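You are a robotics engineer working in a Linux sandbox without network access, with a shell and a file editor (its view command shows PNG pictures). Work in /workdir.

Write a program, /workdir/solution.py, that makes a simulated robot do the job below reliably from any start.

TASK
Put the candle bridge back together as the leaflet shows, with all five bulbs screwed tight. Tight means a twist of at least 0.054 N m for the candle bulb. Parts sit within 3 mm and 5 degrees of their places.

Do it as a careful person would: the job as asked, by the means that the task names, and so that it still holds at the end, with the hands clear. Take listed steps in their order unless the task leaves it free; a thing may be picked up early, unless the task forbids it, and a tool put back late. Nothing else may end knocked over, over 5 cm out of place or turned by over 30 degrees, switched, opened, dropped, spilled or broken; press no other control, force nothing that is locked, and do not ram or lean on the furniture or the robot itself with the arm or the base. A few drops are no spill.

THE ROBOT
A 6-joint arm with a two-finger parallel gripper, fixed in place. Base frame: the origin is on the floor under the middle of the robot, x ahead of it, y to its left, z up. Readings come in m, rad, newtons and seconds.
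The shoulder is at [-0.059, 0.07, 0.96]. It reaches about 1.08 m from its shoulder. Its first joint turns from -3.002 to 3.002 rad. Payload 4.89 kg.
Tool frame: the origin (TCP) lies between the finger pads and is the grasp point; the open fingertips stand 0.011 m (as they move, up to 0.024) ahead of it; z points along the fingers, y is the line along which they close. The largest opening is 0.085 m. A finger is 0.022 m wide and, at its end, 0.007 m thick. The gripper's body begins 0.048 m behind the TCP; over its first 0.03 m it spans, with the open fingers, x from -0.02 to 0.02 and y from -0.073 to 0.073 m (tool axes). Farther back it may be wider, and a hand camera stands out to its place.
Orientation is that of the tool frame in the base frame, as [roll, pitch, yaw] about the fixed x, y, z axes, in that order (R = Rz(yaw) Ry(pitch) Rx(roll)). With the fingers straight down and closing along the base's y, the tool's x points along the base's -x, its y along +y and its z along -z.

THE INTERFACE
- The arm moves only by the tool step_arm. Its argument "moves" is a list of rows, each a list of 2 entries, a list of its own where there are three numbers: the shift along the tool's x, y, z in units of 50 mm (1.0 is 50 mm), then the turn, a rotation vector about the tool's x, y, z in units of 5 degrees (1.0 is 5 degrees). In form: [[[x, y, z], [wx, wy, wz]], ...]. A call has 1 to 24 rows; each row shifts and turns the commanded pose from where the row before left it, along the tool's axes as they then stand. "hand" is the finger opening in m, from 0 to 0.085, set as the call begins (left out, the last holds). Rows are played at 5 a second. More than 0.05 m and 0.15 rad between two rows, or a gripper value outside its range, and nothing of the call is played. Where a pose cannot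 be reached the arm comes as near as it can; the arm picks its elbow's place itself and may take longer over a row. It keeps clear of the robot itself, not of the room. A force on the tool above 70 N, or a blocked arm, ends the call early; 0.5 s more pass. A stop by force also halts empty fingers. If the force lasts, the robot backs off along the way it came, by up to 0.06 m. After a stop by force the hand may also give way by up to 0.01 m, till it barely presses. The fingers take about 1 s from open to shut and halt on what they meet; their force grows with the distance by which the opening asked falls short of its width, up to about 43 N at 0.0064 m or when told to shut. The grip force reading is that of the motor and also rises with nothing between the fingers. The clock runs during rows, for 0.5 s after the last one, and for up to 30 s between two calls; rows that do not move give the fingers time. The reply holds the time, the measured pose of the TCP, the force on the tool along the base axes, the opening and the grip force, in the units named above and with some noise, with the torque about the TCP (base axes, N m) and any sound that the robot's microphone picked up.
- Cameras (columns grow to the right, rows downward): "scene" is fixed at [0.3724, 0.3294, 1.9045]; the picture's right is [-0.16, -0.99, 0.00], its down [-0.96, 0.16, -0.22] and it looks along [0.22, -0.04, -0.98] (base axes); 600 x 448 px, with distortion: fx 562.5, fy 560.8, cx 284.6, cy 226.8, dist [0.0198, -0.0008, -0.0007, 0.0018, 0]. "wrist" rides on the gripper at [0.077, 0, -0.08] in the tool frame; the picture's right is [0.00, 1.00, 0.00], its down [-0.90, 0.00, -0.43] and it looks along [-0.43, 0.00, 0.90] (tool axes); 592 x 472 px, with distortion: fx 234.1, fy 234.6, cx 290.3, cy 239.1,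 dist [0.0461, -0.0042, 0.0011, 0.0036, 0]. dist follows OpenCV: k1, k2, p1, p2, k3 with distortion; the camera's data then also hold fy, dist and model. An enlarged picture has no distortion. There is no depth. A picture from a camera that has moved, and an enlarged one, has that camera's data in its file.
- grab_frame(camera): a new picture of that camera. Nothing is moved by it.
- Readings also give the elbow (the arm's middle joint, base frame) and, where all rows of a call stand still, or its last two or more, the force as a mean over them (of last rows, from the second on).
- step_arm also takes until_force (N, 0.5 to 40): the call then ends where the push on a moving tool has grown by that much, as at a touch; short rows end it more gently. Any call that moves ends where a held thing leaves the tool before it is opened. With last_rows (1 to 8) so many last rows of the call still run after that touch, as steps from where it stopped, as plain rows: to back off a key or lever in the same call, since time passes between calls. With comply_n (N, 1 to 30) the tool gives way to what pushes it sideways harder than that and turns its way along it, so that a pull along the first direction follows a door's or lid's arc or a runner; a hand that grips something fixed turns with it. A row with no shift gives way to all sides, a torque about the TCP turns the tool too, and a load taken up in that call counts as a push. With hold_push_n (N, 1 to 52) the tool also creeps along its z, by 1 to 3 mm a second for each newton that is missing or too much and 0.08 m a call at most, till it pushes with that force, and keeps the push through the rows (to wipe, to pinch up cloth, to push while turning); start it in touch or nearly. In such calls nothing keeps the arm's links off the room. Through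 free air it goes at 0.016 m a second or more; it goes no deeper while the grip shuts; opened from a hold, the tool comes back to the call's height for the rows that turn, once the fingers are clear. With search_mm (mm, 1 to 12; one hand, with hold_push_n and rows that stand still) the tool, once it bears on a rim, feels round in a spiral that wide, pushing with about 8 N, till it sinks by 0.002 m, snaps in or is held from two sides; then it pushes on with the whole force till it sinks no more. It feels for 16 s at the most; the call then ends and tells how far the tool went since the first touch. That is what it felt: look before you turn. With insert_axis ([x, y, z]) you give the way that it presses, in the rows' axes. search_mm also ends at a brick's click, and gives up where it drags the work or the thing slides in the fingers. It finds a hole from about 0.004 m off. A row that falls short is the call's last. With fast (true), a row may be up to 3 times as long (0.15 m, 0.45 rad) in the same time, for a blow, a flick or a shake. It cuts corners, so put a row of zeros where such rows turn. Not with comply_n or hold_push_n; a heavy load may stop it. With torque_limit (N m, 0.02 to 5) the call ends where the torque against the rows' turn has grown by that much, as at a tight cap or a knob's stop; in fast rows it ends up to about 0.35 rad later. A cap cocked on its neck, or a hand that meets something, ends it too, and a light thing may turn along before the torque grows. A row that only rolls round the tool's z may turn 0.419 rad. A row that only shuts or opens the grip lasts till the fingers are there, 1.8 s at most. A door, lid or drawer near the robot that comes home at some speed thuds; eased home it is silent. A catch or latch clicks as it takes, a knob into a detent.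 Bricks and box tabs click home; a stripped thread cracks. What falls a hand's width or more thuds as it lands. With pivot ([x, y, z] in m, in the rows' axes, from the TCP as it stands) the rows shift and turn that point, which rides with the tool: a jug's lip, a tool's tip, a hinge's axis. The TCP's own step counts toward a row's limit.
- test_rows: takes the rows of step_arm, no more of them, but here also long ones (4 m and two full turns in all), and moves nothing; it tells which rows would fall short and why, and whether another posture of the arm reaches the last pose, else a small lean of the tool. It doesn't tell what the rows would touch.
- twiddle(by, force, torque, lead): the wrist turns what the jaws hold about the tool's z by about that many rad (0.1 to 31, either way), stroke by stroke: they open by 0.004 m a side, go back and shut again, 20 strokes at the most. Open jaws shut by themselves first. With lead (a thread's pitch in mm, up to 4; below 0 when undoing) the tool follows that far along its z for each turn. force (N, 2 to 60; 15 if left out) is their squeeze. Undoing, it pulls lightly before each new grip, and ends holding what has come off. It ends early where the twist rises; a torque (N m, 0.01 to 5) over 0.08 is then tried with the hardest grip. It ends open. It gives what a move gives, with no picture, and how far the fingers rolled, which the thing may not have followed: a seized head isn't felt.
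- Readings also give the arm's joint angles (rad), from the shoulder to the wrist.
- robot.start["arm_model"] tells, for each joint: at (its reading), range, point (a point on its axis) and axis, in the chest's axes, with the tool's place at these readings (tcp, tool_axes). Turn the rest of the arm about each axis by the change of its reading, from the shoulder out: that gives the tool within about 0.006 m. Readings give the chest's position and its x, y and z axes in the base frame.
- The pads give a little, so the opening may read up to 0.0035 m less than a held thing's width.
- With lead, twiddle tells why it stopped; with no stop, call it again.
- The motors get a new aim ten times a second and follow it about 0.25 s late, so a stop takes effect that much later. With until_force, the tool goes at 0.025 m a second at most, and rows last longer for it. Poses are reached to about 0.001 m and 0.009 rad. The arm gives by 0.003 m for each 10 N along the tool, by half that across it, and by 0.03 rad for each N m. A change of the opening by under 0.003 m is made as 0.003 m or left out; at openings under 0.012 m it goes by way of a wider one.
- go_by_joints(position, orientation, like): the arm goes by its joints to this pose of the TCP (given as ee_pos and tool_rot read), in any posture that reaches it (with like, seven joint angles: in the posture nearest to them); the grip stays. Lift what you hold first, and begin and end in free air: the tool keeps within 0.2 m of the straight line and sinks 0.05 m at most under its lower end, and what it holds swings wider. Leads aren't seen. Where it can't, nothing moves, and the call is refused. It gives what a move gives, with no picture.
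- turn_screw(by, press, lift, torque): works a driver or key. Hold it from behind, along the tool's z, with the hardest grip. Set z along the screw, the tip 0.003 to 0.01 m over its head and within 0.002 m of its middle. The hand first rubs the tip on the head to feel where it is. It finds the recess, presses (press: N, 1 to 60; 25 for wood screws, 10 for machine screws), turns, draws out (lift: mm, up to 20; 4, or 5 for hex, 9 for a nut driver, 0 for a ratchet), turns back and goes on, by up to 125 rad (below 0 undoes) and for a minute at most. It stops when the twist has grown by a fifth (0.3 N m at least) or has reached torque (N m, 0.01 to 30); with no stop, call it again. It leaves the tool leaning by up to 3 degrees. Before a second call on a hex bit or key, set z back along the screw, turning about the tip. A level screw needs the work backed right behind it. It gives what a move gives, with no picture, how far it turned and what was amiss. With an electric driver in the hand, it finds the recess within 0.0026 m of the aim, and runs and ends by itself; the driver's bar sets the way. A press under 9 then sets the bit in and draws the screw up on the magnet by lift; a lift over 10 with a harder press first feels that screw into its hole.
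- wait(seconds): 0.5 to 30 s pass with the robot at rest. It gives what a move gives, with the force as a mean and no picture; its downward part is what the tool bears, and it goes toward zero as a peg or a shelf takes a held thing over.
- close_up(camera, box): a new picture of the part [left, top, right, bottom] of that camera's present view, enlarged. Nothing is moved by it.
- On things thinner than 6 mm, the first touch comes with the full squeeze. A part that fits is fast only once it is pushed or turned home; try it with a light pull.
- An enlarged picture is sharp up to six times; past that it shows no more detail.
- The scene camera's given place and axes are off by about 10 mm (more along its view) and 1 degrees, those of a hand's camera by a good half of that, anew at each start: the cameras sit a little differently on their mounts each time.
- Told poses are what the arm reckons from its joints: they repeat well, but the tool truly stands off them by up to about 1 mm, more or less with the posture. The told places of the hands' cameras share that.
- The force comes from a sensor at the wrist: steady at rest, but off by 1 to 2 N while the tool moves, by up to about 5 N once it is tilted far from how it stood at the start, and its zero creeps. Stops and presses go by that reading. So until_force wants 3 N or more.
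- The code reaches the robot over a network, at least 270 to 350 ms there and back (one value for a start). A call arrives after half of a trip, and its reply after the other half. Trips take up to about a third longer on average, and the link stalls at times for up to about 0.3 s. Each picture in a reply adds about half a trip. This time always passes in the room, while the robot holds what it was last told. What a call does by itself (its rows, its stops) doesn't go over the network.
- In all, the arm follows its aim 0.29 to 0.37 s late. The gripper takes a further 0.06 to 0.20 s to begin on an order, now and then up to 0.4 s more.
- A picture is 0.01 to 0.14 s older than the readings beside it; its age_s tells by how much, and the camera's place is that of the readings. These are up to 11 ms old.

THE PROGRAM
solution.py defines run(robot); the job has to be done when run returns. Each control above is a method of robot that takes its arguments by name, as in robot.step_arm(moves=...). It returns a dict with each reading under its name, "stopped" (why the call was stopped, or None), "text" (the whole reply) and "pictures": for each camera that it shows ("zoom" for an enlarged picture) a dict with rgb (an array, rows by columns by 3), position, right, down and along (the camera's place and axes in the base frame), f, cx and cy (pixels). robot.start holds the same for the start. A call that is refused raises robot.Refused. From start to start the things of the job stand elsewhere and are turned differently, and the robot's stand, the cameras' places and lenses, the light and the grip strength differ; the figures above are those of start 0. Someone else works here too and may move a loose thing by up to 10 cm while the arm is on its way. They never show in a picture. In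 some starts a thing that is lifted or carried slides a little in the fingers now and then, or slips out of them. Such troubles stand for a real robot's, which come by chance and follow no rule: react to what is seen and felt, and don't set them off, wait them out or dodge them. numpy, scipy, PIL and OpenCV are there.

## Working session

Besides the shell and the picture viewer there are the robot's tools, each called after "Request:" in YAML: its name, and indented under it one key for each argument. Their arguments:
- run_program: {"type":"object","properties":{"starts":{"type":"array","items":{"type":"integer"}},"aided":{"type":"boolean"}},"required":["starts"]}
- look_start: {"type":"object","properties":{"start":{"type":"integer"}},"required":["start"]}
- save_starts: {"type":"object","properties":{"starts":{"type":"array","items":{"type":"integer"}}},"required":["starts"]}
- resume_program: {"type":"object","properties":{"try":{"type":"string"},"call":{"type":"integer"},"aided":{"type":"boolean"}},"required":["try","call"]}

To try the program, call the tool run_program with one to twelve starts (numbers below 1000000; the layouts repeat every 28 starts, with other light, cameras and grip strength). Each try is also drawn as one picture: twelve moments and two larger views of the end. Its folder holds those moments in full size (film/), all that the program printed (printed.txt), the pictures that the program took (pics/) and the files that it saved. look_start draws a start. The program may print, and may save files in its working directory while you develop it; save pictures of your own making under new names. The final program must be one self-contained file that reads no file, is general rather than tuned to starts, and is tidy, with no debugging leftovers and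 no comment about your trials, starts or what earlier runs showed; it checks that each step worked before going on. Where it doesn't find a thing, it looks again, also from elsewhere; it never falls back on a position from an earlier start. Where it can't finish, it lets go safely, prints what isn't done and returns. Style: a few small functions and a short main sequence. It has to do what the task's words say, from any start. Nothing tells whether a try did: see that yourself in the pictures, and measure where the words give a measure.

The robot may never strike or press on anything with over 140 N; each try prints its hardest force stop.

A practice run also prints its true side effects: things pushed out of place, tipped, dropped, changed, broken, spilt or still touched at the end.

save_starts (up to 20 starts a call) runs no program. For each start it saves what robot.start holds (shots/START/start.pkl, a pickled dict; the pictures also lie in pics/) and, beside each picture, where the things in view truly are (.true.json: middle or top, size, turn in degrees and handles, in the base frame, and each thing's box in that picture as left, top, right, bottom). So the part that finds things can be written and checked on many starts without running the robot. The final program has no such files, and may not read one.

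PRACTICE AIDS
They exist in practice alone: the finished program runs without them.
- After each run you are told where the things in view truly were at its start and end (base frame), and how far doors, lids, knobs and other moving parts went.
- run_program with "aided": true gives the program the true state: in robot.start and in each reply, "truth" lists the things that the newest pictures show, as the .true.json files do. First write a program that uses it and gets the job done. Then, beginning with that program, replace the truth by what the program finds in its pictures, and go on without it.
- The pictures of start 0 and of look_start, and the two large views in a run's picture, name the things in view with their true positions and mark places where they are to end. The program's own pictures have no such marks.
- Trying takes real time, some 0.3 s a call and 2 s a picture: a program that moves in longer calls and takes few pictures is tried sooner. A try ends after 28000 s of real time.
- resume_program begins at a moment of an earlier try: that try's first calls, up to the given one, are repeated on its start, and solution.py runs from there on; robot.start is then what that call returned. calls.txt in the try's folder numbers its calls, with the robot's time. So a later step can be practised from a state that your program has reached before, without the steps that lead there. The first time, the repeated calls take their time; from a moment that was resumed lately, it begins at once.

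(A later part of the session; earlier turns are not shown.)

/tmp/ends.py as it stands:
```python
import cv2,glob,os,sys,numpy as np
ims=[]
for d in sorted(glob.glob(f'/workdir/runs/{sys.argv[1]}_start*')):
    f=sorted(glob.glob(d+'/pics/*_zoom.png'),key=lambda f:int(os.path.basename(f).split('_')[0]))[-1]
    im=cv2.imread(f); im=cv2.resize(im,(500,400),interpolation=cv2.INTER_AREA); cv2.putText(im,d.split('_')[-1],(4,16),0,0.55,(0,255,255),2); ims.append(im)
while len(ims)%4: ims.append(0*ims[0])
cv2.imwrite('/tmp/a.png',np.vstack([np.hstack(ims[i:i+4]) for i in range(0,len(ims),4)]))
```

View /tmp/a.png

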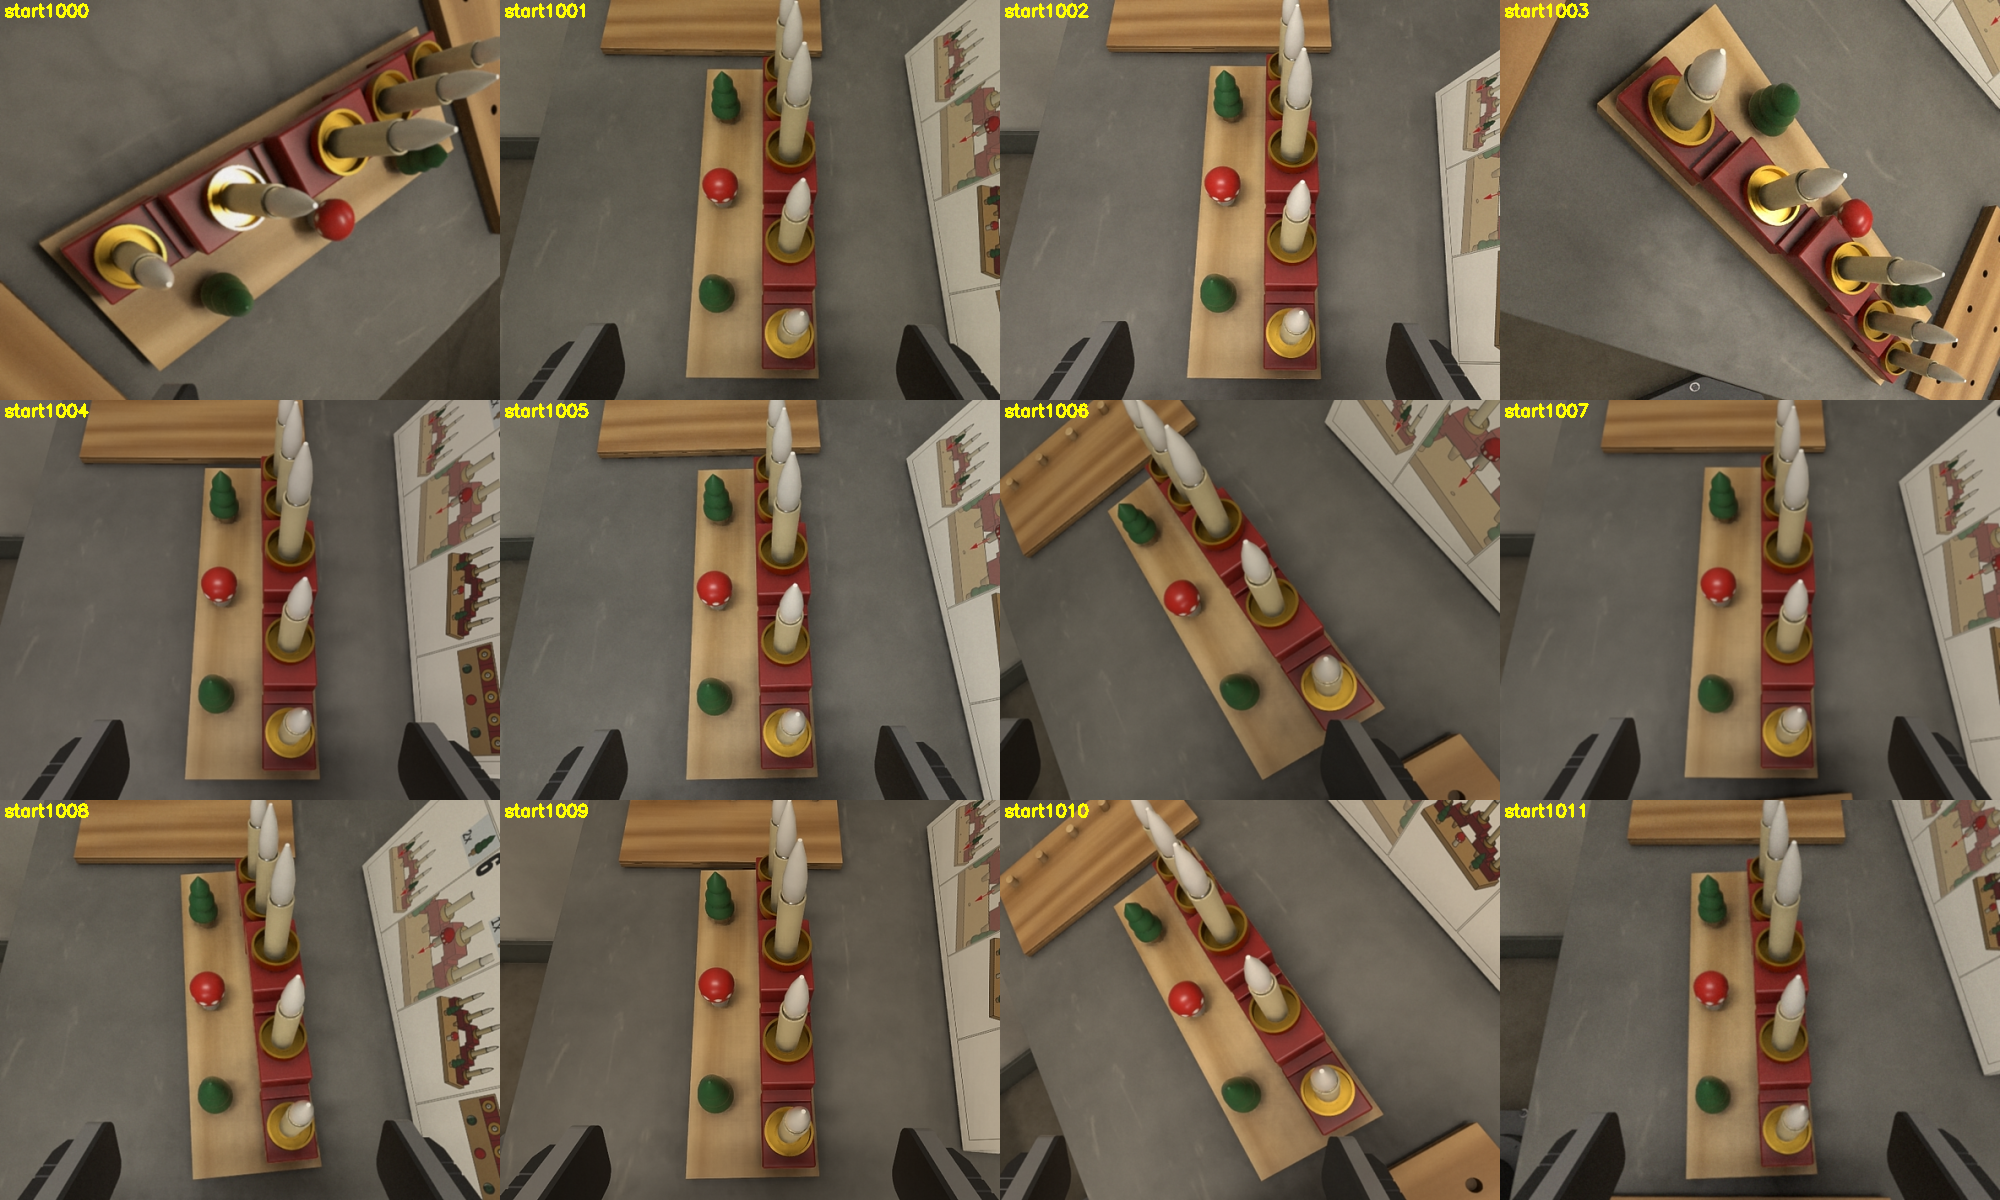

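View /workdir/runs/051_start1004/film.png

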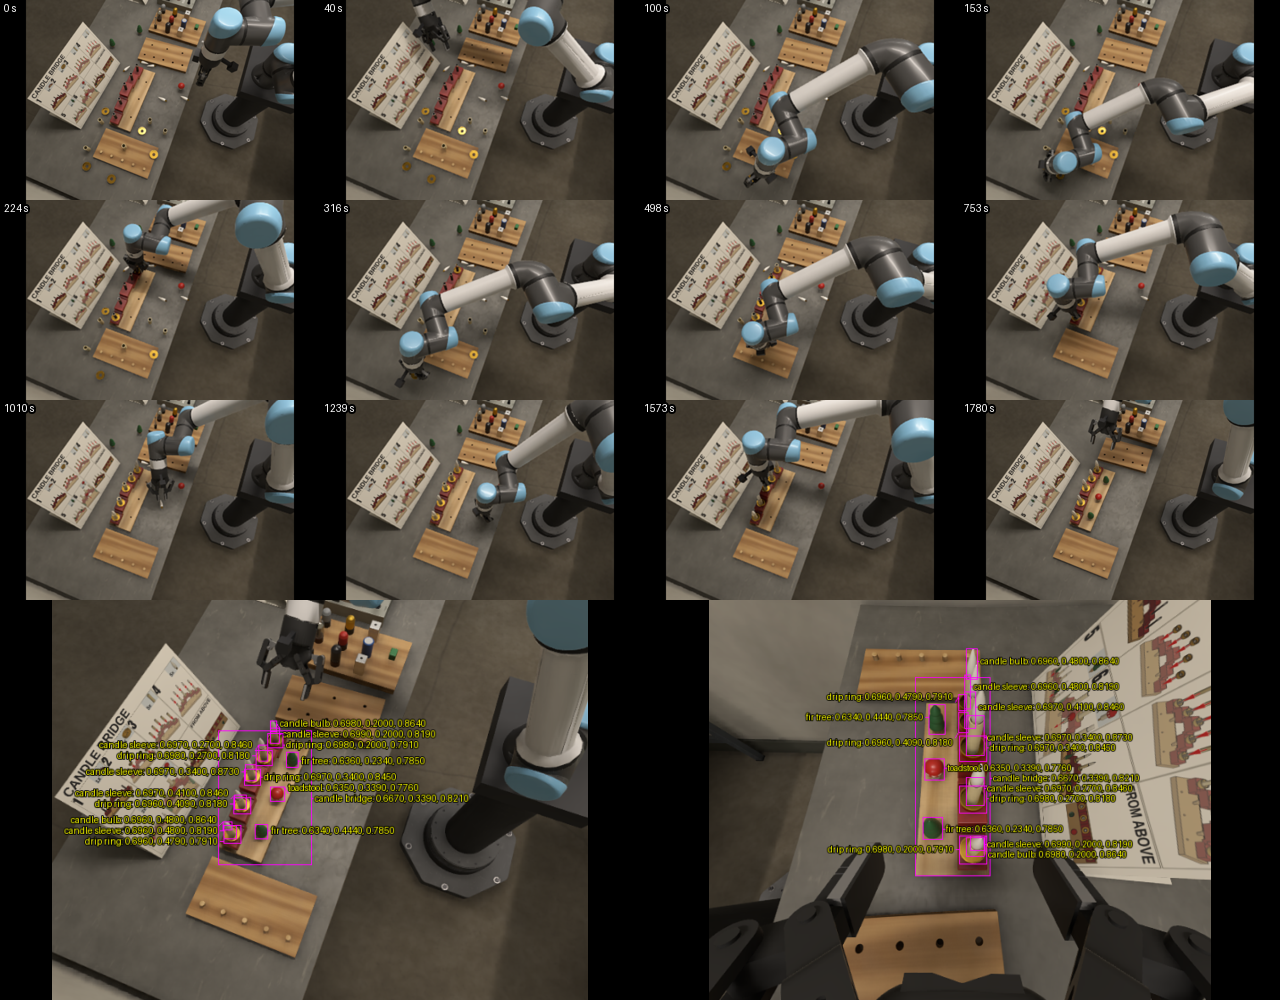

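```bash
cd /workdir && sed -i 's/))\[-1\]/))[int(sys.argv[2]) if len(sys.argv)>2 else -1]/' /tmp/ends.py && python3 /tmp/ends.py 051 -2 && cp /tmp/a.png /tmp/b.png; cat > /tmp/seq.py <<'P'
import cv2,glob,os,sys,numpy as np
d=sys.argv[1]; idx=eval(sys.argv[2]); cols=int(sys.argv[3])
F=sorted(glob.glob(f'/workdir/runs/{d}/pics/*_zoom.png'),key=lambda f:int(os.path.basename(f).split('_')[0])); ims=[]
for i in idx:
    im=cv2.resize(cv2.imread(F[i]),(330,264),interpolation=cv2.INTER_AREA); cv2.putText(im,str(i),(4,16),0,0.55,(0,255,255),2); ims.append(im)
while len(ims)%cols: ims.append(0*ims[0])
cv2.imwrite(sys.argv[4],np.vstack([np.hstack(ims[i:i+cols]) for i in range(0,len(ims),cols)]))
P
python3 /tmp/seq.py 051_start1004 "range(15,25)" 5 /tmp/c1.png; python3 /tmp/seq.py 051_start1005 "range(27,42)" 5 /tmp/c2.png; python3 -c "
import cv2,numpy as np; cv2.imwrite('/tmp/c.png',np.vstack([cv2.imread('/tmp/c1.png'),cv2.imread('/tmp/c2.png')]))"; sed -n 36,52p runs/051_start1004/calls.txt | tr '\n' ';'
```

```text
36 104.0 s step_arm;37 104.4 s close_up;38 111.6 s step_arm;39 113.3 s step_arm;40 113.7 s close_up;41 118.8 s step_arm;42 120.7 s step_arm;43 122.8 s step_arm;44 127.6 s step_arm;45 131.4 s step_arm;46 131.8 s close_up;47 136.1 s step_arm;48 136.6 s close_up;49 144.0 s step_arm;50 145.7 s step_arm;51 146.1 s close_up;52 151.3 s step_arm;
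```

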